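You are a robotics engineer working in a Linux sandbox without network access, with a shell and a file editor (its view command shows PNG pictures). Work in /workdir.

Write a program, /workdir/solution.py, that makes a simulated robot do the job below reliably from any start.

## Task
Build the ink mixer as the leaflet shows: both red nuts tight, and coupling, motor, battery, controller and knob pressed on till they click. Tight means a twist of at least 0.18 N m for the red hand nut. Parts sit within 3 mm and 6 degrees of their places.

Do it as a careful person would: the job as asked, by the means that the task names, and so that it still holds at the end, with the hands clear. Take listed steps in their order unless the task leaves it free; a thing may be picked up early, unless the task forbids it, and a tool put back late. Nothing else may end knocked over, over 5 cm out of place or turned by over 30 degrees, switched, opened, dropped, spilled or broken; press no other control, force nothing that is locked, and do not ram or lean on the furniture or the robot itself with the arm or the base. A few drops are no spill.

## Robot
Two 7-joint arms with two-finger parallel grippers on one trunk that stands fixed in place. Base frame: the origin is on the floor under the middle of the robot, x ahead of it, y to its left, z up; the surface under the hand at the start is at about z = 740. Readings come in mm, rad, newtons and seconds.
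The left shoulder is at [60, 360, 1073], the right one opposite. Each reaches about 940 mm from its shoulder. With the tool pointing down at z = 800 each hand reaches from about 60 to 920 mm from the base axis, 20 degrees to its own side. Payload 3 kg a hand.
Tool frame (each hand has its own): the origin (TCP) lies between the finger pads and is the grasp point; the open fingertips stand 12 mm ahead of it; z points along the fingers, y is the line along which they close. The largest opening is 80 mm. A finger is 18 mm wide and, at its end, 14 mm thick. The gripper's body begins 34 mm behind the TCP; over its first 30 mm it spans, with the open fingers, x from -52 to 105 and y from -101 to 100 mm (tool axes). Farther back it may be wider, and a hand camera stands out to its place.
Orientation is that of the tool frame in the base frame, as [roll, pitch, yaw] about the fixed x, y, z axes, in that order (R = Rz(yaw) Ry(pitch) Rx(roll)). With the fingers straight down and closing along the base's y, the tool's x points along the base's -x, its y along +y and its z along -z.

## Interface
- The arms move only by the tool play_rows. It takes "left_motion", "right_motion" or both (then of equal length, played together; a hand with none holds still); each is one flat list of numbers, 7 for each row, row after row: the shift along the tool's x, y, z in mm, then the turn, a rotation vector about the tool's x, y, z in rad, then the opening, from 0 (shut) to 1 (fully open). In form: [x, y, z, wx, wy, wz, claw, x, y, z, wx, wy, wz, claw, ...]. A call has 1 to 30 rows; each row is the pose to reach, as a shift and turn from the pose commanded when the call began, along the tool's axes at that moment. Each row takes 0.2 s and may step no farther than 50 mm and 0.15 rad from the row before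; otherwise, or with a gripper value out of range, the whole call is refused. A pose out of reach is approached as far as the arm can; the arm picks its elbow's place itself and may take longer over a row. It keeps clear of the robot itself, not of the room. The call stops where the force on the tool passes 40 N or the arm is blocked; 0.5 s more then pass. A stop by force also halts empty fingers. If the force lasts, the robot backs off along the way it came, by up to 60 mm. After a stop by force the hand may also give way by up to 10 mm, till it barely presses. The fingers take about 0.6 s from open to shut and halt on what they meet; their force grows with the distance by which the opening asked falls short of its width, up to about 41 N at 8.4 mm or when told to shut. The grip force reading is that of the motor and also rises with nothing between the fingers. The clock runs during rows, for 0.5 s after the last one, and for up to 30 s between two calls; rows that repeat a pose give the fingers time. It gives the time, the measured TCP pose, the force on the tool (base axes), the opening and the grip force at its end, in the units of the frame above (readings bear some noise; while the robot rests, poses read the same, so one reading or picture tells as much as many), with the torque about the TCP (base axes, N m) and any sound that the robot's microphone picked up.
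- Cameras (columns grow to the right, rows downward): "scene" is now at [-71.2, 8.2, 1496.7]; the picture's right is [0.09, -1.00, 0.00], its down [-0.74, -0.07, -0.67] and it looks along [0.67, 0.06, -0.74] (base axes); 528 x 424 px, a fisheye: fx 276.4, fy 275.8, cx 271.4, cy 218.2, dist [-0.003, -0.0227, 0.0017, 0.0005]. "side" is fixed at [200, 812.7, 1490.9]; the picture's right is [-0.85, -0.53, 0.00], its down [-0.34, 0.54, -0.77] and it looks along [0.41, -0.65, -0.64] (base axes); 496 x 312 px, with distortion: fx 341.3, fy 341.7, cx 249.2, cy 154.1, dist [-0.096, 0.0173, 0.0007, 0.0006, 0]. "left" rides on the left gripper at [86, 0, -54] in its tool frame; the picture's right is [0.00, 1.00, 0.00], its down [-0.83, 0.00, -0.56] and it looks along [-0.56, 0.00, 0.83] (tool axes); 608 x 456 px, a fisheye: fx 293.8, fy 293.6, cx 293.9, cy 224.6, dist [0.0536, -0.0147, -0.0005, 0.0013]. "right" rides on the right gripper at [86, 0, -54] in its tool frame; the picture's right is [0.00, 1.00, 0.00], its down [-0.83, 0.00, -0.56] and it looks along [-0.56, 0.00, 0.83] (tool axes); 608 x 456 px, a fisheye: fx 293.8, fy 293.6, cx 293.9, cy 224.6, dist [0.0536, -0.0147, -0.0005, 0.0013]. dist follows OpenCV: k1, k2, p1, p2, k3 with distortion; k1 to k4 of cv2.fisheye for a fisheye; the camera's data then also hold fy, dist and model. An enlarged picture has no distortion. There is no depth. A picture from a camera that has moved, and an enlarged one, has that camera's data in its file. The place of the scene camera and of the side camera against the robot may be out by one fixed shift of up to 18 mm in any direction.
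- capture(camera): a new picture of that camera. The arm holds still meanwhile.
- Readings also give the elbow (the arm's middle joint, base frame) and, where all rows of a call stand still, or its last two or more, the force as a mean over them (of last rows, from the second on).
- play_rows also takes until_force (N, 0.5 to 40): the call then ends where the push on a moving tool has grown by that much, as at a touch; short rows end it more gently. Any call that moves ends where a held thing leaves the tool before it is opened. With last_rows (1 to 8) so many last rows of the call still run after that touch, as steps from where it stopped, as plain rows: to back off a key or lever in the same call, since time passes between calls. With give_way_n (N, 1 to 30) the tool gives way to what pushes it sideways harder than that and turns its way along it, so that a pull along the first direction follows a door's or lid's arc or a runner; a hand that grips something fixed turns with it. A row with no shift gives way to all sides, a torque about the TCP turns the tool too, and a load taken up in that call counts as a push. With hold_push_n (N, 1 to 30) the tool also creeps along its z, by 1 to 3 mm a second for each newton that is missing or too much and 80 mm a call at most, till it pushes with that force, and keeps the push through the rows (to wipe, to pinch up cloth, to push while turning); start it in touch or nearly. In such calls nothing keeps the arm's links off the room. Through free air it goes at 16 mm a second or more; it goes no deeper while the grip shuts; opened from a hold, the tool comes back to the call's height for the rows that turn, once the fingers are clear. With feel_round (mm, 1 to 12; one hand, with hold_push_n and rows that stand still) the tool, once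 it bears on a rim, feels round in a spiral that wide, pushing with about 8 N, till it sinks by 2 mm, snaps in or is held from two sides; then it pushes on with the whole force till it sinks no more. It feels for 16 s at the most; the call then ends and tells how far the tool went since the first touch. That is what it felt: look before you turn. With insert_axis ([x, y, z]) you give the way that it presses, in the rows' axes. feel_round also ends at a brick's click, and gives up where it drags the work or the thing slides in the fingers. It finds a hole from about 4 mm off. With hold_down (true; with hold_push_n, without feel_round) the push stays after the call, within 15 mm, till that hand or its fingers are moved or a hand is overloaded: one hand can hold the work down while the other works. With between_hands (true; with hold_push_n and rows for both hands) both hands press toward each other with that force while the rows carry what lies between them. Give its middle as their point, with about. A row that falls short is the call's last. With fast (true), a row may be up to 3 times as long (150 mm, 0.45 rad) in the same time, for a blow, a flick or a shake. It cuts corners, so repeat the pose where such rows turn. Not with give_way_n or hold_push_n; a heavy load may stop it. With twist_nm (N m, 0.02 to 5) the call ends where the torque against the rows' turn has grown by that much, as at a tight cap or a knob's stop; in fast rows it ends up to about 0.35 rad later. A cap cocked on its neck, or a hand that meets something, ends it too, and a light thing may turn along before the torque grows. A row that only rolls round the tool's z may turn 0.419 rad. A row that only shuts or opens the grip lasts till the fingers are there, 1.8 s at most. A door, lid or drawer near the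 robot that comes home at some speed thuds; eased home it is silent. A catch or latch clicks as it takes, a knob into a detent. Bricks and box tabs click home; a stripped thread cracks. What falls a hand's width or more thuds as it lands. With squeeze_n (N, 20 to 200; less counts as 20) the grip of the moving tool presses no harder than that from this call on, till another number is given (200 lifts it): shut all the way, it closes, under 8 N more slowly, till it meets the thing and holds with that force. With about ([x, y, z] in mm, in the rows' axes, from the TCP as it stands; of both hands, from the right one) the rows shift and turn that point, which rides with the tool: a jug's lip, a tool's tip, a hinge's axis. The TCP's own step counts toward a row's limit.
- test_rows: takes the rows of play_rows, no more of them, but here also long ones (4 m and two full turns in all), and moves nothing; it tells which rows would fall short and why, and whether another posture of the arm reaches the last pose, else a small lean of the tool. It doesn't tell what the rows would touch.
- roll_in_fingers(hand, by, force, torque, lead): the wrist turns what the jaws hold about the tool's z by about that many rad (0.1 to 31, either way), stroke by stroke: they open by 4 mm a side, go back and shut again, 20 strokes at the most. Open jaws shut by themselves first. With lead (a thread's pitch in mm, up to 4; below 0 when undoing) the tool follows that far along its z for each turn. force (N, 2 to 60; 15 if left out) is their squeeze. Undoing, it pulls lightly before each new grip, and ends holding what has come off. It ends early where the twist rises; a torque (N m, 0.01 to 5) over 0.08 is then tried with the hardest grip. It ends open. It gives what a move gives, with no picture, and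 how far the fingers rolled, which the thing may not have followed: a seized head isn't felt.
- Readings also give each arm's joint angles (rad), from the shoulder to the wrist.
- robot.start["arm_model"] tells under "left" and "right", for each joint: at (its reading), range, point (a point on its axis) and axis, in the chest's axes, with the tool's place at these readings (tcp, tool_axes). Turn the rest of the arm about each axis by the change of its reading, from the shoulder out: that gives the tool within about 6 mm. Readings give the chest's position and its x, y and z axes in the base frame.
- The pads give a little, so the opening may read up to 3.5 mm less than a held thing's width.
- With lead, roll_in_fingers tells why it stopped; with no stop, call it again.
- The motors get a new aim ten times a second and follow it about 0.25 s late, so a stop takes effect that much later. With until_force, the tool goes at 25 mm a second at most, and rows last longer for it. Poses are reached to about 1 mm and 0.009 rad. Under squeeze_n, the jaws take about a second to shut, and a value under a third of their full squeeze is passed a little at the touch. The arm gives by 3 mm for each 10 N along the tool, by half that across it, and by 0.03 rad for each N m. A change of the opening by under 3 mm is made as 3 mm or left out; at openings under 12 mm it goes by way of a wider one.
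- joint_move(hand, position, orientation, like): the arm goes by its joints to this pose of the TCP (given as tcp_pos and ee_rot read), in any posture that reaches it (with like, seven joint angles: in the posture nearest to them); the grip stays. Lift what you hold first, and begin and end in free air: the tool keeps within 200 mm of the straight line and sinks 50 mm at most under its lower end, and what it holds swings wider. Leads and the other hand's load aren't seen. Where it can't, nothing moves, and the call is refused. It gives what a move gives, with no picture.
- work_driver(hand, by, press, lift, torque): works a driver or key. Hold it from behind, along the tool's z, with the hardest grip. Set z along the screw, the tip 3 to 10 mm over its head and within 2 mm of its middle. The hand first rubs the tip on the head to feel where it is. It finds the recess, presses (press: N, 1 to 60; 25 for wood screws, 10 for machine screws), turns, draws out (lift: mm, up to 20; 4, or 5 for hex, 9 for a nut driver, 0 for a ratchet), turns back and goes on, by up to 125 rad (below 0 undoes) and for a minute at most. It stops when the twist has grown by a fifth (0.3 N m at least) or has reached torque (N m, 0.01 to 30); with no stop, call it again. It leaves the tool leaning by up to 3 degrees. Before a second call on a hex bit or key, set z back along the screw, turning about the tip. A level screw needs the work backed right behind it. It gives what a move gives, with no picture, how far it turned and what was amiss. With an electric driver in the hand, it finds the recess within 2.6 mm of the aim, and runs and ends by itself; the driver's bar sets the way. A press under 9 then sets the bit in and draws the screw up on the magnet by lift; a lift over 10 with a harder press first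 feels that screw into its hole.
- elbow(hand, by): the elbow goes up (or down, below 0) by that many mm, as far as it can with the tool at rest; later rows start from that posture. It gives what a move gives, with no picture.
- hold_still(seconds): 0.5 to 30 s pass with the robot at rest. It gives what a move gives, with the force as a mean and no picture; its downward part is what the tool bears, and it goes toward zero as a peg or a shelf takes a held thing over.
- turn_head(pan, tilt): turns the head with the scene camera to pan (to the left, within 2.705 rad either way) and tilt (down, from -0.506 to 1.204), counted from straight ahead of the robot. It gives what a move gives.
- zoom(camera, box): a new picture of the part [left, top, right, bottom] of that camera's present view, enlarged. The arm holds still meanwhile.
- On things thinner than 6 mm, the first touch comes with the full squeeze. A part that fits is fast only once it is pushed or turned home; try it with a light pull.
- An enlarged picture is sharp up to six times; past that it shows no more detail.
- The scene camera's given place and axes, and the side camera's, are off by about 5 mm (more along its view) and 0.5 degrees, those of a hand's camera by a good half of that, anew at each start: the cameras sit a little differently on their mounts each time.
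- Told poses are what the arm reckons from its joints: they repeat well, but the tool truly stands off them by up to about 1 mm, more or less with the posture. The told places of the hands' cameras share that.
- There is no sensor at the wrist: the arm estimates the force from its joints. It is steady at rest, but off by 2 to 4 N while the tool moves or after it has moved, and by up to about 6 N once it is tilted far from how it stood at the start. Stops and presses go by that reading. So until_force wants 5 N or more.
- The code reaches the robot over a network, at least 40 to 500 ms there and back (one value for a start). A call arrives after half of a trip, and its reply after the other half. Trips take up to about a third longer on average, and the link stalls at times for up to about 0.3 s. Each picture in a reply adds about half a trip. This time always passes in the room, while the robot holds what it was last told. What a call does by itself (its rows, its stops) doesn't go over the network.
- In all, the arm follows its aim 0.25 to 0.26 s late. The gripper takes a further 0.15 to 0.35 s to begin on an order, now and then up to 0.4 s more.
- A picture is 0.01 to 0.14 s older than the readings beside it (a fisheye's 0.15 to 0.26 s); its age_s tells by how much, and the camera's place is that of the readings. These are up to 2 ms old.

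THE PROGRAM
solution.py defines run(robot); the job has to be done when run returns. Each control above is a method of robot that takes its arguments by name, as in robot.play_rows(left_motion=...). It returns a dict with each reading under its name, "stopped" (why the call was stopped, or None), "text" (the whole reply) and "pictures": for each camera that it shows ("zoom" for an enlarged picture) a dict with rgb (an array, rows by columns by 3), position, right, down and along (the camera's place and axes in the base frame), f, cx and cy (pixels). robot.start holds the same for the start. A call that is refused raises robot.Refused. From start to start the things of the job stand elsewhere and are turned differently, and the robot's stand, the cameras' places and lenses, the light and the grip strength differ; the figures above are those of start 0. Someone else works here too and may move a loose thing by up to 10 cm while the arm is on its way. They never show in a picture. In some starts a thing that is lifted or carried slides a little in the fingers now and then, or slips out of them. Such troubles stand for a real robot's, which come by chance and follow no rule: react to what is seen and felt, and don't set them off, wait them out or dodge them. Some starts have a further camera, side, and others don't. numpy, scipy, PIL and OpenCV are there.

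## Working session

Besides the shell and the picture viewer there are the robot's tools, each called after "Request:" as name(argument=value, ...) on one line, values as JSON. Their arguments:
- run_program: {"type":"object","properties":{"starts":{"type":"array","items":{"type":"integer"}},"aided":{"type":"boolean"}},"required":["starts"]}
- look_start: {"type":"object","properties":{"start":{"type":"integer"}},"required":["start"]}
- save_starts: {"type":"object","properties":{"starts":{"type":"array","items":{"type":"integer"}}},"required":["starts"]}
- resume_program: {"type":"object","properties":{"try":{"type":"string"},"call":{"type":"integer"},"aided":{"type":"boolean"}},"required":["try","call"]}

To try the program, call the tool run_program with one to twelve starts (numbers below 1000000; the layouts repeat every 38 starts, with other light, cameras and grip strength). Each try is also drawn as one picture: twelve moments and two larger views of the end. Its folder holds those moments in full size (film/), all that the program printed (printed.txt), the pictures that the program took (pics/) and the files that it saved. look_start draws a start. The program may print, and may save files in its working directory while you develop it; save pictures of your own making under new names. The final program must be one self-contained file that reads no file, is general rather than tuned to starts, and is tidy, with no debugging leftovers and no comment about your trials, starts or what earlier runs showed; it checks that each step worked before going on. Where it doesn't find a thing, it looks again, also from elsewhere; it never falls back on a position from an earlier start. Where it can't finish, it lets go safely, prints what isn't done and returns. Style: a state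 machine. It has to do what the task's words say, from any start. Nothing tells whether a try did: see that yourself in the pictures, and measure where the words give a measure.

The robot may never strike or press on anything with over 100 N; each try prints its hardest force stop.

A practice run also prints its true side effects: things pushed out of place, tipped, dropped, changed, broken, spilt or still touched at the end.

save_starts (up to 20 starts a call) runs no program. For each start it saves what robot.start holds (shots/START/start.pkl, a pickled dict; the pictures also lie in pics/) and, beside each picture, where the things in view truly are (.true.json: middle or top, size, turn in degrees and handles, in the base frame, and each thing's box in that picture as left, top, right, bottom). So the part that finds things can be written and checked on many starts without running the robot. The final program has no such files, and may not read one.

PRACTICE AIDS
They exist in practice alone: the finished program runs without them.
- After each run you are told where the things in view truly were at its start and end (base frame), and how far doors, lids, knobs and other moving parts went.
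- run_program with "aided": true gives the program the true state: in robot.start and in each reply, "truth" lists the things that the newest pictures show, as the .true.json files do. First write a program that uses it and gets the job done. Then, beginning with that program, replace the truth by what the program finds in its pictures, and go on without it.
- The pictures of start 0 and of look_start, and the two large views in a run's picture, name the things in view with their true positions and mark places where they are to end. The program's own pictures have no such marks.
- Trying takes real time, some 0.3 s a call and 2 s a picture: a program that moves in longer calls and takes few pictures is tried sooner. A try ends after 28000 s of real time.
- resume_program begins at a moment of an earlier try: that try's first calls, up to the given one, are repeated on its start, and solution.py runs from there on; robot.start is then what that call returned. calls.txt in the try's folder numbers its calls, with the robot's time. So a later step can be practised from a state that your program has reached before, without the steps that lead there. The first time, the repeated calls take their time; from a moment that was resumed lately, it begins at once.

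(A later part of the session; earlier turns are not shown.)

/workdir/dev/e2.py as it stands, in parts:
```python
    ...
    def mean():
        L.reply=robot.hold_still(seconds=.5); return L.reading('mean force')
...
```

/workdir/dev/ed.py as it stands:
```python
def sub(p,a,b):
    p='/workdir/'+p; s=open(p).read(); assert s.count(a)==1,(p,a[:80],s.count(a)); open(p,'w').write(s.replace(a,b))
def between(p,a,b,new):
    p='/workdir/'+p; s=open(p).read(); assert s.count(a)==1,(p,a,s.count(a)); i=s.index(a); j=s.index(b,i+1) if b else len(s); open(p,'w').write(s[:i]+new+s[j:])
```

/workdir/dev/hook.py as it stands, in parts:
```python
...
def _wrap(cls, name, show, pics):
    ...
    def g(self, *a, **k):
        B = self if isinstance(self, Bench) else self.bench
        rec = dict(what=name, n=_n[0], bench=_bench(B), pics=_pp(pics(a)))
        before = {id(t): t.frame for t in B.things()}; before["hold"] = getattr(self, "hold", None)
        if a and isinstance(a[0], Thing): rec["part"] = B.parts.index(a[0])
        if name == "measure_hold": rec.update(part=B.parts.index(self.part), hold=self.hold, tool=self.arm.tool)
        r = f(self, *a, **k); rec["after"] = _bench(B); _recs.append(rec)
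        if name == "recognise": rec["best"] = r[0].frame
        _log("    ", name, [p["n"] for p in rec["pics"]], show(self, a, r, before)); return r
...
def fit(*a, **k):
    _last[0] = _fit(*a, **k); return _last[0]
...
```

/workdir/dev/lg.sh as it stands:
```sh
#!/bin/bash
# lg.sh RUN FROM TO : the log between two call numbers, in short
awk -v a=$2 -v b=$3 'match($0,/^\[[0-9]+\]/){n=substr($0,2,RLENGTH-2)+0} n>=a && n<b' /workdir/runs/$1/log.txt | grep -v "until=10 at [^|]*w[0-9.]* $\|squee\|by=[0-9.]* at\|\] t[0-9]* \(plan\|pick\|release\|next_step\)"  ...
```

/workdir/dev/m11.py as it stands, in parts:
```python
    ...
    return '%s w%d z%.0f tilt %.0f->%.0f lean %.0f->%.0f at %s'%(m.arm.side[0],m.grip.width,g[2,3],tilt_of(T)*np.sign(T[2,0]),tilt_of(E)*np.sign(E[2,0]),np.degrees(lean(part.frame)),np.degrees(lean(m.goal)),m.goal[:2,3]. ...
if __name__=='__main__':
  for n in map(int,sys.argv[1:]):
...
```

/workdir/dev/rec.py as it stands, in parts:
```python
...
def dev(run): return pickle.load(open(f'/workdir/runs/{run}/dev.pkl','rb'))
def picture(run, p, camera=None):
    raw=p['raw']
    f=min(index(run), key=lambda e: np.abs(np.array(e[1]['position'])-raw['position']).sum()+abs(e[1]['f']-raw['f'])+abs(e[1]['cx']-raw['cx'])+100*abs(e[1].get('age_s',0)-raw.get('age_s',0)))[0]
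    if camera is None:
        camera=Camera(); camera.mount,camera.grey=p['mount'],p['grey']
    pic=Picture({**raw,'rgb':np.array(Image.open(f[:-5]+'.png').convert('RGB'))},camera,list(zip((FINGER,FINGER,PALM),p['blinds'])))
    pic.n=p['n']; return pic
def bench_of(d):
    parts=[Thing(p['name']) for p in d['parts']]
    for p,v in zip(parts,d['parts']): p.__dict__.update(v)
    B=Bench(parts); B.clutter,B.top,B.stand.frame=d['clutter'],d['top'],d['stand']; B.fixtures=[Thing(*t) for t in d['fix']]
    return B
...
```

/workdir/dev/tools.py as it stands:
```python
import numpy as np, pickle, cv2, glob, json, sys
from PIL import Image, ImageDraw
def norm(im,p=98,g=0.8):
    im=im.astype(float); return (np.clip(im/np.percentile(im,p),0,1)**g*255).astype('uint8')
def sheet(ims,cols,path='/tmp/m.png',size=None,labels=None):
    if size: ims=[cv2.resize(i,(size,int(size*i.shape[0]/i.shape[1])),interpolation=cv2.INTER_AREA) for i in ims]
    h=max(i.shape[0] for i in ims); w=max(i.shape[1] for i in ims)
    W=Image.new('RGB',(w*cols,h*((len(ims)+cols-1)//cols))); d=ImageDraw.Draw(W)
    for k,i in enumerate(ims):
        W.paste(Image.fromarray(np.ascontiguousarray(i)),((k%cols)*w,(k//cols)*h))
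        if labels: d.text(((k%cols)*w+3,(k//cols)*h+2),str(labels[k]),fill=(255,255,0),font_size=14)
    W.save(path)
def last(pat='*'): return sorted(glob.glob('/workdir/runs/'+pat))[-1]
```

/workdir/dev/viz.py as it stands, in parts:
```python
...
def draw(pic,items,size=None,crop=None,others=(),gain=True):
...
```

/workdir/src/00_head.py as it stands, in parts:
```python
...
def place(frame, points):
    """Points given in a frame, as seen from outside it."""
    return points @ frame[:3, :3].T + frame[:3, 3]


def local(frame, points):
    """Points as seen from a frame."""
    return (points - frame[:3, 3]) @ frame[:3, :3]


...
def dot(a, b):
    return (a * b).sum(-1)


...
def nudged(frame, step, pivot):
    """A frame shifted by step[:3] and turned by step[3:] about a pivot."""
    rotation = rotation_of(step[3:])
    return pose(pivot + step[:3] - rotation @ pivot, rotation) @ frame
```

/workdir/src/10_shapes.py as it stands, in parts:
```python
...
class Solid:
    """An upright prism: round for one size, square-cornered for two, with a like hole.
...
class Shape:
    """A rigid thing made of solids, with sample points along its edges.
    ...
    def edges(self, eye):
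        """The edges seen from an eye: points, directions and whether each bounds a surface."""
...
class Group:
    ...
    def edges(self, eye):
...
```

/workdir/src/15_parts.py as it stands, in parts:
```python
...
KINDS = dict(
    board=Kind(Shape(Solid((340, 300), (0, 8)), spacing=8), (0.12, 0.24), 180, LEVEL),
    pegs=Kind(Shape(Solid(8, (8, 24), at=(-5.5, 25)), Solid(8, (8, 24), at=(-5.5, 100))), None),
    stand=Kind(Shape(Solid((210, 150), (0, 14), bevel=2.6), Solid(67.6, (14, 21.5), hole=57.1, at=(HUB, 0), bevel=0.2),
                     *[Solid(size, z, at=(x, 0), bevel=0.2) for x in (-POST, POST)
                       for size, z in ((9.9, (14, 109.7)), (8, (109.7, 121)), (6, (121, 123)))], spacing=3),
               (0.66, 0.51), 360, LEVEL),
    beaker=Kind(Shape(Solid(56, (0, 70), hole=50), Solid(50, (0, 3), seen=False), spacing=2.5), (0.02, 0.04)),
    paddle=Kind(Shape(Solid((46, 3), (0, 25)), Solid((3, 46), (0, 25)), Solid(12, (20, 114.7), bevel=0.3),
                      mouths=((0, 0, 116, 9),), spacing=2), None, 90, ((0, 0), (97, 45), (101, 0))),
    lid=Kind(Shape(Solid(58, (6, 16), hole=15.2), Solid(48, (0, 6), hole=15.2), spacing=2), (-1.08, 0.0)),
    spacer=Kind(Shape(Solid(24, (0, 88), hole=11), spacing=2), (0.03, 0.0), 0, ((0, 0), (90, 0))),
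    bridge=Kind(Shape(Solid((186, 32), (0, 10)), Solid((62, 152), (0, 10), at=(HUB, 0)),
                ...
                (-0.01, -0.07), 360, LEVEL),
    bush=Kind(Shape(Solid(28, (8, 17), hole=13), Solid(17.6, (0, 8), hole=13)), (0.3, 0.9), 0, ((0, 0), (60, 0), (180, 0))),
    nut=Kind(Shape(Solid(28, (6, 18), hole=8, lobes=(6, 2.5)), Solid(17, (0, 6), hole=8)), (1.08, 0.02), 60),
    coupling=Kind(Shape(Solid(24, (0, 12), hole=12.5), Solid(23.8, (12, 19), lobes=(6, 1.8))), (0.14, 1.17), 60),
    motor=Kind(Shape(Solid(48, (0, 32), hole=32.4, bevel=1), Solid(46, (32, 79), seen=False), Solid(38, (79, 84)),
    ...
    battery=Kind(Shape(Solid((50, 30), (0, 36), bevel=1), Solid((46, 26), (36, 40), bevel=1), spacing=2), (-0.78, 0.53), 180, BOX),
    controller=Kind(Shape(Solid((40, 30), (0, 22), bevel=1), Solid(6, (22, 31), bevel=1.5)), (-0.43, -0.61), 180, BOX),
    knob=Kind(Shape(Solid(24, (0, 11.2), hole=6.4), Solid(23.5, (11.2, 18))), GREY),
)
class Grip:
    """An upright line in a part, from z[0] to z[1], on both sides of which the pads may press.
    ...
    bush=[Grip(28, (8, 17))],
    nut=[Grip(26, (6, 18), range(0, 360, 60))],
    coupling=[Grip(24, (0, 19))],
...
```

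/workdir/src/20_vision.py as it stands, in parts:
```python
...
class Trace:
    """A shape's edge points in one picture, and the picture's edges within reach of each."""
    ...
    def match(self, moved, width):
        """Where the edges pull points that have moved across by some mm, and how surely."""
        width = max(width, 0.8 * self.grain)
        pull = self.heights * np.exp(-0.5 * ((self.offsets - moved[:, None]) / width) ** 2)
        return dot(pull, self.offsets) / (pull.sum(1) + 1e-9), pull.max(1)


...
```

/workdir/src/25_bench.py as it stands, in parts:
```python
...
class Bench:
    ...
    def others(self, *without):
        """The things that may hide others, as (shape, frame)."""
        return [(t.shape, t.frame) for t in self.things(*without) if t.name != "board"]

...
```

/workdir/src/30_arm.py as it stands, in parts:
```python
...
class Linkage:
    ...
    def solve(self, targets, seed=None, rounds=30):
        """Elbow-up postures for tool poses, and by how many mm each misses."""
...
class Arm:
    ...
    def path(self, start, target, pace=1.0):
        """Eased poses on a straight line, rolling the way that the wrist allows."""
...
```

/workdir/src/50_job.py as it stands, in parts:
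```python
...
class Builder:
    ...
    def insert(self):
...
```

View /tmp/m.png

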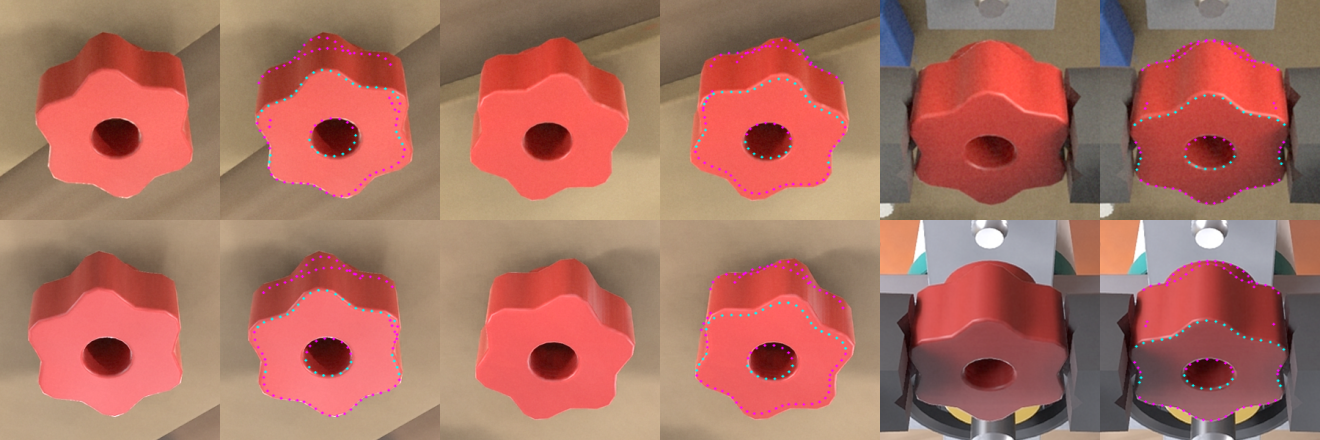

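```bash
cd /workdir && cat > dev/dims3.py <<'E'
from rec import *
from scipy.spatial import cKDTree
def groups(runs,name,most=14):
    out=[]
    for run in runs:
        R=[r for r in dev(run)['recs'] if r['what']=='recognise' and r['bench']['parts'][r['part']]['name']==name]
        R=[r for r,nx in zip(R,R[1:]+[None]) if nx is None or nx['pics'][0]['n']!=r['pics'][0]['n']][:4]
        for r in R:
            B=bench_of(r['bench']); p=B.parts[r['part']]; P=[picture(run,q) for q in r['pics']]
            if fit(p.shape,r['best'],P,(1.5,),others=B.others(p)).share>.42: out.append((P,r['best'],B.others(p)))
    return out[::max(1,len(out)//most)]
def fitdims(k,G,build,d,prior=1):
    d=dict(d); keys=list(d); frs=[g[1] for g in G]; K=len(keys)
    for reach in (2.5,1.5,1,.8,.6,.6):
        sh=build(d); var=[build({**d,q:d[q]+.11}) for q in keys]; n=K+6*len(G)
        A=np.diag(np.r_[np.ones(K)*prior,np.tile([.01,.01,.01,10,10,1],len(G))]); Ls=[];ts=[]
        for j,(P,_,oth) in enumerate(G):
            frs[j]=fit(sh,frs[j],P,reaches=(reach*1.5,reach),others=oth).frame
            for pic in P:
                t=Trace(pic,sh,frs[j],reach,oth)
                if not len(t.points): continue
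                L=np.zeros((len(t.points),n))
                for i,v in enumerate(var):
                    Q=place(frs[j],v.edges(local(frs[j],pic.eye))[0]); dd,ix=cKDTree(Q).query(t.points)
                    L[:,i]=np.where(dd<.2,dot(Q[ix]-t.points,t.across)/.11,0)
                L[:,K+6*j:K+6*j+6]=np.c_[t.across,np.cross(t.points-place(frs[j],sh.centre),t.across)]
                Ls.append(L);ts.append(t)
        st=np.zeros(n)
        for w in (.5,.4,.3,.3):
            S=A.copy();b=np.zeros(n)
            for t,L in zip(ts,Ls):
                aim,sure=t.match(L@st,w*reach); W=sure*t.extent*np.where(t.contour,1,.3)
                S+=(L.T*W)@L; b+=L.T@(W*aim)
            st=np.linalg.solve(S,b)
        for i,q in enumerate(keys): d[q]+=st[i]
        for j in range(len(G)): frs[j]=nudged(frs[j],st[K+6*j:K+6*j+6],place(frs[j],sh.centre))
    sh=build(d); old=KINDS[k].shape
    print(k,len(G),{q:round(float(v),2) for q,v in d.items()},'share %.2f -> %.2f'%(np.mean([fit(old,g[1],g[0],reaches=(1.5,.8),others=g[2]).share for g in G]),np.mean([fit(sh,f,g[0],reaches=(.8,),others=g[2]).share for g,f in zip(G,frs)])),
      'foot',np.round([place(f,sh.points)[:,2].min() for f in frs],1),flush=True)
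    return sh,frs
B={}
B['nut']=(lambda d:Shape(Solid(d['D'],(d['z'],d['h']),hole=d['i'],lobes=(6,d['l'])),Solid(d['o'],(0,d['z']),hole=d['i'])),dict(D=30,h=18,z=6,i=8,l=2.8,o=18))
B['coupling']=(lambda d:Shape(Solid(d['D'],(0,d['z']),hole=d['i']),Solid(d['o'],(d['z'],d['h']),lobes=(6,d['l']))),dict(D=24,i=12.5,z=12,o=23.8,l=1.8,h=19))
B['knob']=(lambda d:Shape(Solid(d['D'],(0,d['z']),hole=6.4),Solid(d['o'],(d['z'],d['h']))),dict(D=24,z=11.2,o=23.5,h=18))
B['bush']=(lambda d:Shape(Solid(d['D'],(d['z'],d['h']),hole=d['i']),Solid(d['o'],(0,d['z']),hole=d['i'])),dict(D=28,h=17,z=8,i=13,o=17.6))
B['beaker']=(lambda d:Shape(Solid(d['D'],(0,d['h']),hole=d['i']),Solid(d['i'],(0,3),seen=False),spacing=2.5),dict(D=56,i=50,h=70))
B['paddle']=(lambda d:Shape(Solid((d['w'],d['t']),(0,d['h'])),Solid((d['t'],d['w']),(0,d['h'])),Solid(d['d'],(d['z'],d['H']),bevel=.3),mouths=((0,0,d['m'],d['md']),),spacing=2),dict(w=46,t=3,h=25,d=12,z=20,H=114.7,m=116,md=9))
B['lid']=(lambda d:Shape(Solid(d['D'],(d['z'],d['h']),hole=d['i']),Solid(d['o'],(0,d['z']),hole=d['i']),spacing=2),dict(D=58,h=16,z=6,i=15.2,o=48))
B['spacer']=(lambda d:Shape(Solid(d['D'],(0,d['h']),hole=d['i']),spacing=2),dict(D=24,i=11,h=88))
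B['controller']=(lambda d:Shape(Solid((d['x'],d['y']),(0,d['z']),bevel=1),Solid(d['d'],(d['z'],d['h']),bevel=1.5)),dict(x=40,y=30,z=22,d=6,h=31))
B['battery']=(lambda d:Shape(Solid((d['X'],d['Y']),(0,d['z']),bevel=1),Solid((d['x'],d['y']),(d['z'],d['h']),bevel=1),spacing=2),dict(X=50,Y=30,h=40,z=36,x=46,y=26))
if __name__=='__main__':
    runs=['022_start1','022_start2','022_start3','022_start6']; ims=[]
    for k in sys.argv[1:]:
        G=groups(runs,k,8); sh,frs=fitdims(k,G,*B[k])
        for g,f in list(zip(G,frs))[:2]: ims.append(draw(g[0][0],[(sh,f)],260,(place(f,sh.centre),sh.radius*1.2)))
    sheet(ims,5,path='/tmp/%s.png'%sys.argv[1])
E
cd dev; (python3 dims3.py nut coupling knob bush controller & python3 dims3.py beaker paddle lid spacer battery; wait); python3 -c "
from tools import *
sheet([np.array(Image.open('/tmp/%s.png'%k)) for k in ('nut','beaker')],1)"
```

```text
beaker 4 {'D': 56.07, 'i': 49.92, 'h': 68.65} share 0.75 -> 0.78 foot [750.2 749.1 741.2 749. ]
nut 11 {'D': 29.56, 'h': 16.87, 'z': 5.06, 'i': 8.52, 'l': 2.68, 'o': 19.94} share 0.53 -> 0.79 foot [750.  854.1 742.2 748.7 856.7 740.7 749.7 741.3 853.3 748.7 748.6]
paddle 4 {'w': 45.33, 't': 3.62, 'h': 25.95, 'd': 11.86, 'z': 19.44, 'H': 115.16, 'm': 116.37, 'md': 8.66} share 0.66 -> 0.77 foot [749.3 748.4 748.8 748.2]
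coupling 4 {'D': 24.16, 'i': 12.5, 'z': 11.62, 'o': 23.65, 'l': 1.78, 'h': 18.73} share 0.86 -> 0.85 foot [741.1 740.  740.5 740.1]
knob 1 {'D': 24.05, 'z': 11.24, 'o': 23.91, 'h': 17.57} share 0.84 -> 0.89 foot [747.7]
lid 4 {'D': 57.93, 'h': 15.37, 'z': 5.6, 'i': 14.62, 'o': 48.0} share 0.87 -> 0.89 foot [749.3 748.2 748.9 740.1]
bush 4 {'D': 27.63, 'h': 18.12, 'z': 8.89, 'i': 13.0, 'o': 17.82} share 0.83 -> 0.86 foot [747.7 738.5 747.3 746.6]
spacer 9 {'D': 23.75, 'i': 10.49, 'h': 87.86} share 0.86 -> 0.90 foot [749.2 749.  748.  748.  748.4 748.2 740.5 747.6 747.8]
controller 5 {'x': 39.98, 'y': 30.02, 'z': 21.76, 'd': 6.54, 'h': 30.19} share 0.83 -> 0.85 foot [748.9 741.3 741.2 741.  747.7]
battery 12 {'X': 49.88, 'Y': 29.78, 'h': 39.78, 'z': 36.0, 'x': 45.98, 'y': 26.14} share 0.84 -> 0.85 foot [748.6 740.5 740.8 741.1 740.8 741.2 741.2 740.8 741.  741.1 747.6 747.8]
```

View /tmp/m.png

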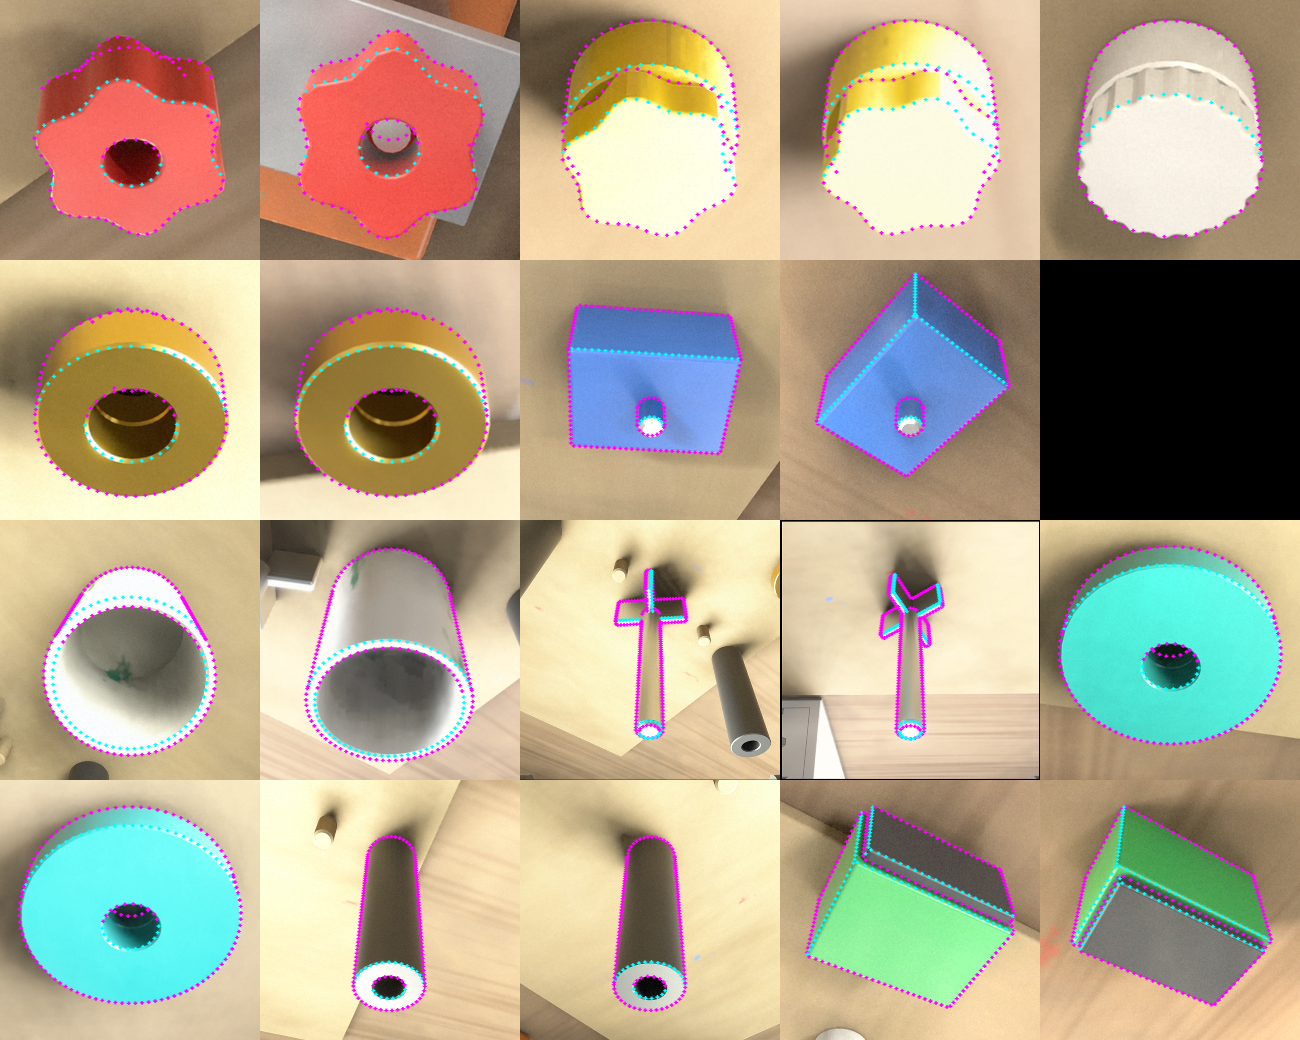

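```bash
cd /workdir && python3 - <<'E'
import sys; sys.path.insert(0,'dev')
from ed import *
P='src/15_parts.py'
sub(P,'Solid(28, (6, 18), hole=8, lobes=(6, 2.5)), Solid(17, (0, 6), hole=8)','Solid(29.7, (6.1, 18), hole=8.5, lobes=(6, 2.7)), Solid(20, (0, 6.1), hole=8.5)')
sub(P,'Solid(56, (0, 70), hole=50), Solid(50, (0, 3), seen=False)','Solid(56, (1.3, 70), hole=50), Solid(53, (0, 4), seen=False)')
sub(P,'''Solid((46, 3), (0, 25)), Solid((3, 46), (0, 25)), Solid(12, (20, 114.7), bevel=0.3),
                      mouths=((0, 0, 116, 9),)''','''Solid((45.4, 3.6), (0, 26)), Solid((3.6, 45.4), (0, 26)), Solid(11.9, (19.5, 115.1), bevel=0.3),
                      mouths=((0, 0, 116.3, 8.7),)''')
sub(P,'Solid(58, (6, 16), hole=15.2), Solid(48, (0, 6), hole=15.2)','Solid(58, (6.1, 15.9), hole=14.6), Solid(48, (0, 6.1), hole=14.6)')
sub(P,'Solid(28, (8, 17), hole=13), Solid(17.6, (0, 8), hole=13)','Solid(27.7, (7.9, 17), hole=13), Solid(17.8, (0, 7.9), hole=13)')
sub(P,'Solid(24, (0, 88), hole=11)','Solid(23.8, (0, 88), hole=10.5)')
sub(P,'Solid((40, 30), (0, 22), bevel=1), Solid(6, (22, 31), bevel=1.5)','Solid((40, 30), (0, 22), bevel=1), Solid(6.5, (22, 30.6), bevel=1.5)')
sub(P,'Solid(23.5, (11.2, 18))','Solid(23.8, (11.2, 17.8))')
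sub(P,'nut=[Grip(26, (6, 18), range(0, 360, 60))]','nut=[Grip(28, (6, 18), range(0, 360, 60))]')
E
dev/lg.sh 022_start3 167 290 230; dev/lg.sh 022_start3 398 440 230
```

```text
[167] t427 locate spacer
recognise [170, 174] [650.1, 524.6, 748.3] L0.1 sh0.91 ev207 sc0.55 rival [643.0, 515.7, 751.4] L82.7 sh0.30 ev-40 sc0.15
SEAT left w24 z78 tilt -0->0 lean 0->0 to [557.0, 291.0]
[180] t455 carry spacer
#181 l  at [599.2, 394.8, 953.8] F[0.0, 1.0, -3.0] w0.0 heard: thud | row 9: the held thing left the tool
TRAVEL SHORT left miss 113 to [557.0, 291.0, 955.0] tilt 0 joints [-0.18, 0.13, 0.12, 2.23, -0.03, 0.78, -1.09]
[181] t457 put_back spacer
[181] t457 dropped spacer
[181] t457 search spacer
review [183, 185, 188, 190] 
found spa(623,458 L0) spa(693,686 L0) bri(755,-49 L0) bus(718,553 L6) nut(511,-199 L2) nut(470,57 L1) cou(406,507 L1) mot(427,459 L91) bat(704,-238 L92) con(640,49 L1) kno(588,-158 L1)
[190] t482 locate spacer
recognise [192, 194] [622.8, 457.8, 748.1] L0.1 sh0.91 ev209 sc0.53 rival [622.8, 467.9, 753.3] L83.1 sh0.28 ev-46 sc0.15
SEAT left w24 z78 tilt -0->0 lean 0->0 to [557.0, 291.0]
[200] t506 carry spacer
measure_hold [202] True sh0.79 d[-0.9, 0.1, 0.3] rot[-2.0, 12.0, 0.0]
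track_mixer [202] True sh0.70 d[-0.3, -0.3, -0.5] rot[-0.0, 1.0, -0.0]
[202] t509 insert spacer
#204 l until=7 at [556.5, 291.5, 927.4] F[1.0, 1.0, -3.0] w23.5 row 2: TOUCH
#205 l hold_=10 feel_=4 at [556.8, 290.8, 847.7] F[3.0, -3.0, -2.0] w23.4 
#206 l until=7 at [556.8, 291.1, 832.1] F[1.0, 1.0, -3.0] w23.4 row 2: TOUCH
[208] t529 check spacer
track_mixer [210, 213] True sh0.76 d[0.2, 0.5, 0.0] rot[2.0, -1.0, 0.0]
seat error [0.5, -0.3, 0.0] [556.6, 290.8, 754.2] L0.2 sh0.86 ev174 sc0.42 
[213] t539 locate spacer
recognise [216, 218] [692.5, 685.8, 740.4] L0.1 sh0.89 ev202 sc0.57 rival [768.3, 677.4, 744.6] L86.7 sh0.29 ev-48 sc0.15
SEAT left w24 z78 tilt 0->0 lean 0->0 to [518.0, 146.0]
[224] t562 carry spacer
measure_hold [227] True sh0.81 d[-1.1, 0.1, -0.1] rot[-1.0, 1.0, 0.0]
track_mixer [227] True sh0.74 d[0.3, -0.1, 0.1] rot[-4.0, -1.0, -4.0]
[227] t569 insert spacer
#229 l until=7 at [516.7, 148.1, 927.7] F[2.0, 0.0, -2.0] w23.7 row 2: TOUCH
#230 l hold_=10 feel_=4 at [517.9, 146.5, 848.2] F[4.0, -6.0, -1.0] w23.7 
#231 l until=7 at [518.1, 146.3, 831.7] F[5.0, -6.0, -2.0] w23.7 
[233] t590 check spacer
track_mixer [235, 237] True sh0.77 d[-0.2, 0.5, 0.6] rot[2.0, 3.0, 6.0]
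seat error [0.5, 0.5, -0.7] [518.4, 146.1, 754.1] L0.1 sh0.87 ev166 sc0.47 
[237] t600 locate bridge
recognise [241, 243] [754.9, -49.8, 748.3] L0.1 sh0.82 ev1611 sc0.61 rival [754.9, -29.8, 748.3] L0.2 sh0.62 ev838 sc0.44
SEAT right w32 z14 tilt -0->0 lean 0->0 to [538.0, 219.0]
[249] t630 carry bridge
#250 r  at [755.2, -86.4, 881.7] F[-0.0, 1.0, 1.0] w0.0 row 4: the held thing left the tool
TRAVEL SHORT right miss 381 to [528.0, 185.0, 902.0] tilt 0 joints [0.2, 0.86, 0.25, 1.29, -0.22, 1.03, -1.09]
[250] t632 put_back bridge
[250] t632 dropped bridge
[250] t632 search bridge
review [252, 254, 257, 259] 
found bri(756,-54 L0) bus(718,553 L6) nut(511,-199 L2) nut(470,57 L1) cou(406,507 L1) mot(427,459 L91) bat(704,-238 L92) con(640,49 L1) kno(588,-158 L1)
[259] t658 locate bridge
recognise [261, 263] [756.2, -54.1, 748.4] L0.1 sh0.82 ev1607 sc0.60 rival [756.2, -34.1, 748.4] L0.2 sh0.64 ev899 sc0.45
SEAT right w32 z14 tilt -0->0 lean 0->0 to [538.0, 219.0]
[269] t681 carry bridge
measure_hold [271] True sh0.79 d[-0.4, 0.0, 0.3] rot[-6.0, -3.0, 2.0]
track_mixer [271] True sh0.72 d[-0.3, -0.7, -0.2] rot[-1.0, 1.0, -0.0]
[271] t685 insert bridge
#273 r until=7 at [528.0, 183.0, 857.2] F[1.0, 2.0, 0.0] w31.7 
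[275] t692 check bridge
track_mixer [277, 279] True sh0.73 d[0.1, -0.2, -0.3] rot[0.0, -2.0, -1.0]
seat error [-0.1, 0.5, 0.0] [537.7, 218.4, 842.2] L0.1 sh0.74 ev1262 sc0.54 
[279] t700 locate bush
recognise [284, 288] [717.9, 552.4, 748.3] L0.0 sh0.82 ev121 sc0.54 rival [718.0, 552.4, 765.2] L178.5 sh0.40 ev0 sc0.28
SEAT left w28 z23 tilt 0->0 lean 0->0 to [540.0, 228.0]
[398] t1298 locate motor
recognise [401, 403] [403.1, 423.2, 764.0] L89.6 sh0.75 ev451 sc0.54 rival [449.6, 489.7, 762.0] L86.8 sh0.39 ev-10 sc0.29
STAGE left w48 z58 tilt 36->-48 lean 90->6 to [558.0, 494.0]
[409] t1323 set_down motor
#410 l  at [441.1, 472.2, 822.5] F[1.0, -2.0, -1.0] w21.0 row 5: the held thing left the tool
TRAVEL SHORT left miss 344 to [561.0, 488.0, 833.0] tilt 48 joints [-0.01, 0.35, -0.4, 2.35, 0.53, 1.09, 0.06]
[410] t1325 put_back motor
[410] t1325 dropped motor
[410] t1325 search motor
review [413, 415, 418, 420] 
found mot(409,485 L90) bat(704,-238 L92) con(640,49 L1) kno(588,-158 L1)
[420] t1352 locate motor
recognise [422, 424] [378.4, 456.4, 764.2] L89.7 sh0.81 ev500 sc0.61 rival [438.8, 512.8, 764.1] L89.6 sh0.39 ev-12 sc0.29
STAGE left w48 z58 tilt 36->-48 lean 90->6 to [558.0, 494.0]
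[430] t1374 set_down motor
measure_hold [432] True sh0.80 d[0.1, -0.1, 0.0] rot[-1.0, -10.0, 2.0]
#433 l until=8 at [561.0, 488.6, 813.3] F[2.0, -1.0, -4.0] w47.7 
#434 l until=5 at [561.2, 488.3, 809.2] F[1.0, -1.0, -3.0] w47.7 row 5: TOUCH
[436] t1386 locate motor
recognise [439, 441] [558.0, 493.9, 748.6] L0.0 sh0.75 ev516 sc0.51 rival [558.0, 494.3, 828.1] L179.7 sh0.40 ev2 sc0.26
```

```bash
cd /workdir && ls && wc -l src/*
```

```text
bak
dev
pics
runs
shots
solution.py
src
start0
   99 src/00_head.py
  210 src/10_shapes.py
  150 src/15_parts.py
  339 src/20_vision.py
  250 src/25_bench.py
  232 src/30_arm.py
  230 src/40_plan.py
   94 src/45_scout.py
  382 src/50_job.py
 1986 total
```

```bash
cd /workdir && cat src/00_head* src/15_parts*
```

```text
"""Builds the ink mixer as its leaflet shows.

Every part is found by fitting its edges to pictures of the hand cameras. A part that lies
tipped or out of reach is first stood on a free spot of the table. It is then carried over its
place, measured in the fingers, set in by feel and checked in a new picture.
Lengths are in mm, angles in rad and poses 4 x 4 matrices in the base frame.
"""
import re
from collections import Counter
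from functools import cached_property

import cv2
import numpy as np
from scipy.ndimage import grey_dilation
from scipy.spatial.transform import Rotation

TABLE = 740.0
BOARD = 748.0
UP = np.array([0.0, 0.0, 1.0])


# ------------------------------------------------------------------ poses

def pose(position=(0, 0, 0), rotation=None):
    result = np.eye(4)
    result[:3, 3] = position
    if rotation is not None:
        result[:3, :3] = rotation
    return result


def turn(axis, angle):
    return pose(rotation=Rotation.from_euler(axis, angle).as_matrix())


def shift(x=0.0, y=0.0, z=0.0):
    return pose((x, y, z))


def rotation_of(vector):
    return cv2.Rodrigues(np.asarray(vector, float))[0]


def vector_of(rotation):
    return Rotation.from_matrix(rotation[..., :3, :3]).as_rotvec()


def inverse(frame):
    return np.linalg.inv(frame)


def place(frame, points):
    """Points given in a frame, as seen from outside it."""
    return points @ frame[:3, :3].T + frame[:3, 3]


def local(frame, points):
    """Points as seen from a frame."""
    return (points - frame[:3, 3]) @ frame[:3, :3]


def length(vectors):
    return np.sqrt((np.asarray(vectors) ** 2).sum(-1))


def unit(vectors):
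    return vectors / (length(vectors)[..., None] + 1e-12)


def dot(a, b):
    return (a * b).sum(-1)


def wrap(angle, period=2 * np.pi):
    return (angle + period / 2) % period - period / 2


def heading(vector):
    return np.arctan2(vector[..., 1], vector[..., 0])


def lean(frame):
    """The angle between a frame's z axis and the vertical."""
    return np.arccos(np.clip(frame[..., 2, 2], -1, 1))


def swing(a, b):
    """The smallest rotation that takes direction a to direction b."""
    axis = np.cross(a, b)
    if length(axis) < 1e-9:
        axis = np.cross(a, (1.0, 0.0, 0.0) if abs(a[0]) < 0.9 else (0.0, 1.0, 0.0))
    return rotation_of(unit(axis) * np.arccos(np.clip(dot(a, b), -1, 1)))


def nudged(frame, step, pivot):
    """A frame shifted by step[:3] and turned by step[3:] about a pivot."""
    rotation = rotation_of(step[3:])
    return pose(pivot + step[:3] - rotation @ pivot, rotation) @ frame



# ------------------------------------------------------------------ the parts

class Kind:
    """A kind of part.

    tint is its colour against grey as log(r / g), log(g / b); None for a mirror.
    period is the turn about its axis that leaves it the same (0: any turn).
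    rests are the ways in which it can lie, as (tilt, turn about its axis) in degrees.
    """

    def __init__(self, shape, tint, period=0, rests=((0, 0), (90, 0), (180, 0))):
        self.shape, self.period, self.rests = shape, np.radians(period), rests
        self.reversible = (180, 0) not in rests and (90, 0) in rests
        self.tint = None if tint is None else np.array(tint, np.float32)

    @cached_property
    def righting(self):
        """The lean from which it surely falls back on its foot."""
        foot = self.shape.points[self.shape.points[:, 2] < 0.1, :2]
        return min(0.62 * np.arctan2(np.abs(foot).max(0).min(), self.shape.centre[2]), 0.5)

    def spun(self, axis, angle):
        """A turn about its middle."""
        return shift(*self.shape.centre) @ turn(axis, angle) @ shift(*-self.shape.centre)

    def angle(self, frames, other):
        """By how much poses are turned against another one, symmetry apart."""
        along = frames[..., :3, 2] @ other[:3, 2]
        tilt = np.arccos(np.clip(np.abs(along) if self.reversible else along, -1, 1))
        spin = wrap(heading(frames[..., :3, 0] @ other[:3, :3]), self.period) if self.period > 1.1 else 0
        return np.hypot(tilt, spin)

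    def stances(self, rests, step):
        """Poses on the level z = 0 round the origin, whose points lie about a step apart."""
        shape, stances = self.shape, []
        for tilt, spin in rests:
            frame = turn("x", np.radians(tilt)) @ turn("z", np.radians(spin)) @ shift(*-shape.centre)
            points = place(frame, shape.points)
            period = 2 * np.pi if tilt % 180 else self.period
            count = max(1, int(np.ceil(period * 0.8 * length(points[:, :2]).max() / step)))
            stances += [shift(z=-points[:, 2].min()) @ turn("z", period * k / count) @ frame for k in range(count)]
        return np.array(stances)


POST, HUB, LEAD = 75.0, -10.0, 1.25
GREY = (0.0, 0.0)
LEVEL = ((0, 0),)
BOX = ((0, 0), (90, 0), (90, 90), (180, 0))
KINDS = dict(
    board=Kind(Shape(Solid((340, 300), (0, 8)), spacing=8), (0.12, 0.24), 180, LEVEL),
    pegs=Kind(Shape(Solid(8, (8, 24), at=(-5.5, 25)), Solid(8, (8, 24), at=(-5.5, 100))), None),
    stand=Kind(Shape(Solid((210, 150), (0, 14), bevel=2.6), Solid(67.6, (14, 21.5), hole=57.1, at=(HUB, 0), bevel=0.2),
                     *[Solid(size, z, at=(x, 0), bevel=0.2) for x in (-POST, POST)
                       for size, z in ((9.9, (14, 109.7)), (8, (109.7, 121)), (6, (121, 123)))], spacing=3),
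               (0.66, 0.51), 360, LEVEL),
    beaker=Kind(Shape(Solid(56, (1.3, 70), hole=50), Solid(53, (0, 4), seen=False), spacing=2.5), (0.02, 0.04)),
    paddle=Kind(Shape(Solid((45.4, 3.6), (0, 26)), Solid((3.6, 45.4), (0, 26)), Solid(11.9, (19.5, 115.1), bevel=0.3),
                      mouths=((0, 0, 116.3, 8.7),), spacing=2), None, 90, ((0, 0), (97, 45), (101, 0))),
    lid=Kind(Shape(Solid(58, (6.1, 15.9), hole=14.6), Solid(48, (0, 6.1), hole=14.6), spacing=2), (-1.08, 0.0)),
    spacer=Kind(Shape(Solid(23.8, (0, 88), hole=10.5), spacing=2), (0.03, 0.0), 0, ((0, 0), (90, 0))),
    bridge=Kind(Shape(Solid((186, 32), (0, 10)), Solid((62, 152), (0, 10), at=(HUB, 0)),
                      Solid(55.2, (10, 15.5), hole=49.2, at=(HUB, 0)),
                      Solid((57, 37), (10, 17), hole=(51.2, 31.2), at=(HUB, 56)),
                      Solid((47, 37), (10, 17), hole=(41.2, 31.2), at=(HUB, -56)),
                      mouths=((-POST, 0, 10, 10.4), (POST, 0, 10, 10.4), (HUB, 0, 10, 18.4)), spacing=3),
                (-0.01, -0.07), 360, LEVEL),
    bush=Kind(Shape(Solid(27.7, (7.9, 17), hole=13), Solid(17.8, (0, 7.9), hole=13)), (0.3, 0.9), 0, ((0, 0), (60, 0), (180, 0))),
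    nut=Kind(Shape(Solid(29.7, (6.1, 18), hole=8.5, lobes=(6, 2.7)), Solid(20, (0, 6.1), hole=8.5)), (1.08, 0.02), 60),
    coupling=Kind(Shape(Solid(24, (0, 12), hole=12.5), Solid(23.8, (12, 19), lobes=(6, 1.8))), (0.14, 1.17), 60),
    motor=Kind(Shape(Solid(48, (0, 32), hole=32.4, bevel=1), Solid(46, (32, 79), seen=False), Solid(38, (79, 84)),
                     *[Solid(48, z) for z in ((32, 50.1), (50.3, 55.4), (55.6, 60.7), (60.9, 66), (66.2, 79))], spacing=2.5),
               (-0.05, -0.1)),
    battery=Kind(Shape(Solid((50, 30), (0, 36), bevel=1), Solid((46, 26), (36, 40), bevel=1), spacing=2), (-0.78, 0.53), 180, BOX),
    controller=Kind(Shape(Solid((40, 30), (0, 22), bevel=1), Solid(6.5, (22, 30.6), bevel=1.5)), (-0.43, -0.61), 180, BOX),
    knob=Kind(Shape(Solid(24, (0, 11.2), hole=6.4), Solid(23.8, (11.2, 17.8))), GREY),
)


class Grip:
    """An upright line in a part, from z[0] to z[1], on both sides of which the pads may press.

    turns are the closing directions in degrees from the part's y axis.
    """

    def __init__(self, width, z, turns=range(0, 360, 15), at=(0, 0)):
        self.width, self.z, self.turns, self.at = width, z, np.radians(turns), at


ALONG_X, ALONG_Y = (90, 270), (0, 180)
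GRIPS = dict(
    beaker=[Grip(56, (0, 70))],
    paddle=[Grip(12, (32, 114))],
    lid=[Grip(58, (6, 16))],
    spacer=[Grip(24, (0, 88))],
    bridge=[Grip(62, (0, 10), ALONG_X, (HUB, y)) for y in (-30, 30)] + [Grip(32, (0, 10), ALONG_Y, (36, 0))],
    bush=[Grip(28, (8, 17))],
    nut=[Grip(28, (6, 18), range(0, 360, 60))],
    coupling=[Grip(24, (0, 19))],
    motor=[Grip(48, (0, 79))],
    battery=[Grip(50, (0, 36), ALONG_X), Grip(30, (0, 36), ALONG_Y)],
    controller=[Grip(40, (0, 22), ALONG_X), Grip(30, (0, 22), ALONG_Y)],
    knob=[Grip(24, (0, 18))],
)


class Step:
    """A step of the leaflet: a part and its seat in the stand's frame.

    The part first meets its guide and ends in its socket. It is then left, screwed or pressed.
    drop is how far above its seat it may be let go. fast tells that it clicked or is tight,
    and shaken that it may have popped off since.
    """

    def __init__(self, name, seat, guide, socket=None, finish="leave", drop=0.0):
        self.name, self.seat, self.finish, self.drop = name, np.array(seat, float), finish, drop
        self.guide, self.socket = guide, socket or guide
        self.part, self.fast, self.shaken = Thing(name), False, False


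def leaflet():
    return [Step("beaker", (HUB, 0, 14), "stand"),
            Step("paddle", (HUB, 0, 18), "beaker"),
            Step("lid", (HUB, 0, 78), "paddle", "beaker"),
            *[Step("spacer", (x, 0, 14), "stand") for x in (-POST, POST)],
            Step("bridge", (0, 0, 102), "stand"),
            Step("bush", (HUB, 0, 104), "paddle", "bridge", drop=5),
            *[Step("nut", (x, 0, 112), "stand", finish="screw") for x in (-POST, POST)],
            Step("coupling", (HUB, 0, 122), "paddle", finish="press"),
            Step("motor", (HUB, 0, 112), "bridge", finish="press"),
            Step("battery", (HUB, 56, 112), "bridge", finish="press"),
            Step("controller", (HUB, -56, 112), "bridge", finish="press"),
            Step("knob", (HUB, -56, 134.5), "controller", finish="press")]


FINGER = Shape(Solid((18, 15), (-7, 12), at=(0, 7.5)), Solid((19, 15), (-15, -5), at=(0, 14.5)),
               Solid((21, 15), (-34, -14), at=(0, 19.5)), spacing=4)
PALM = Shape(Solid((42, 204), (-104, -34)), spacing=8)
FINGER_SKIN = np.vstack([solid.skin(5) for solid in FINGER.solids])
HAND_SKIN = np.vstack([Solid((42, 204), (-50, -34)).skin(7), Solid((42, 204), (-104, -60)).skin(16),
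                       Solid((28, 34), (-100, -43), at=(-41, 0)).skin(8), Solid((48, 36), (-100, -43), at=(84, 0)).skin(8),
                       Solid((40, 34), (-104, -62), at=(40, 0)).skin(12),
                       Solid(104, (-170, -104)).skin(18), Solid(150, (-290, -170)).skin(30)])


def hand_skin(opening):
    """Points on the hand and the wrist, in the tool's frame."""
    finger = FINGER_SKIN + (0, opening / 2, 0)
    return np.vstack([HAND_SKIN, finger, finger * (1, -1, 1)])
```

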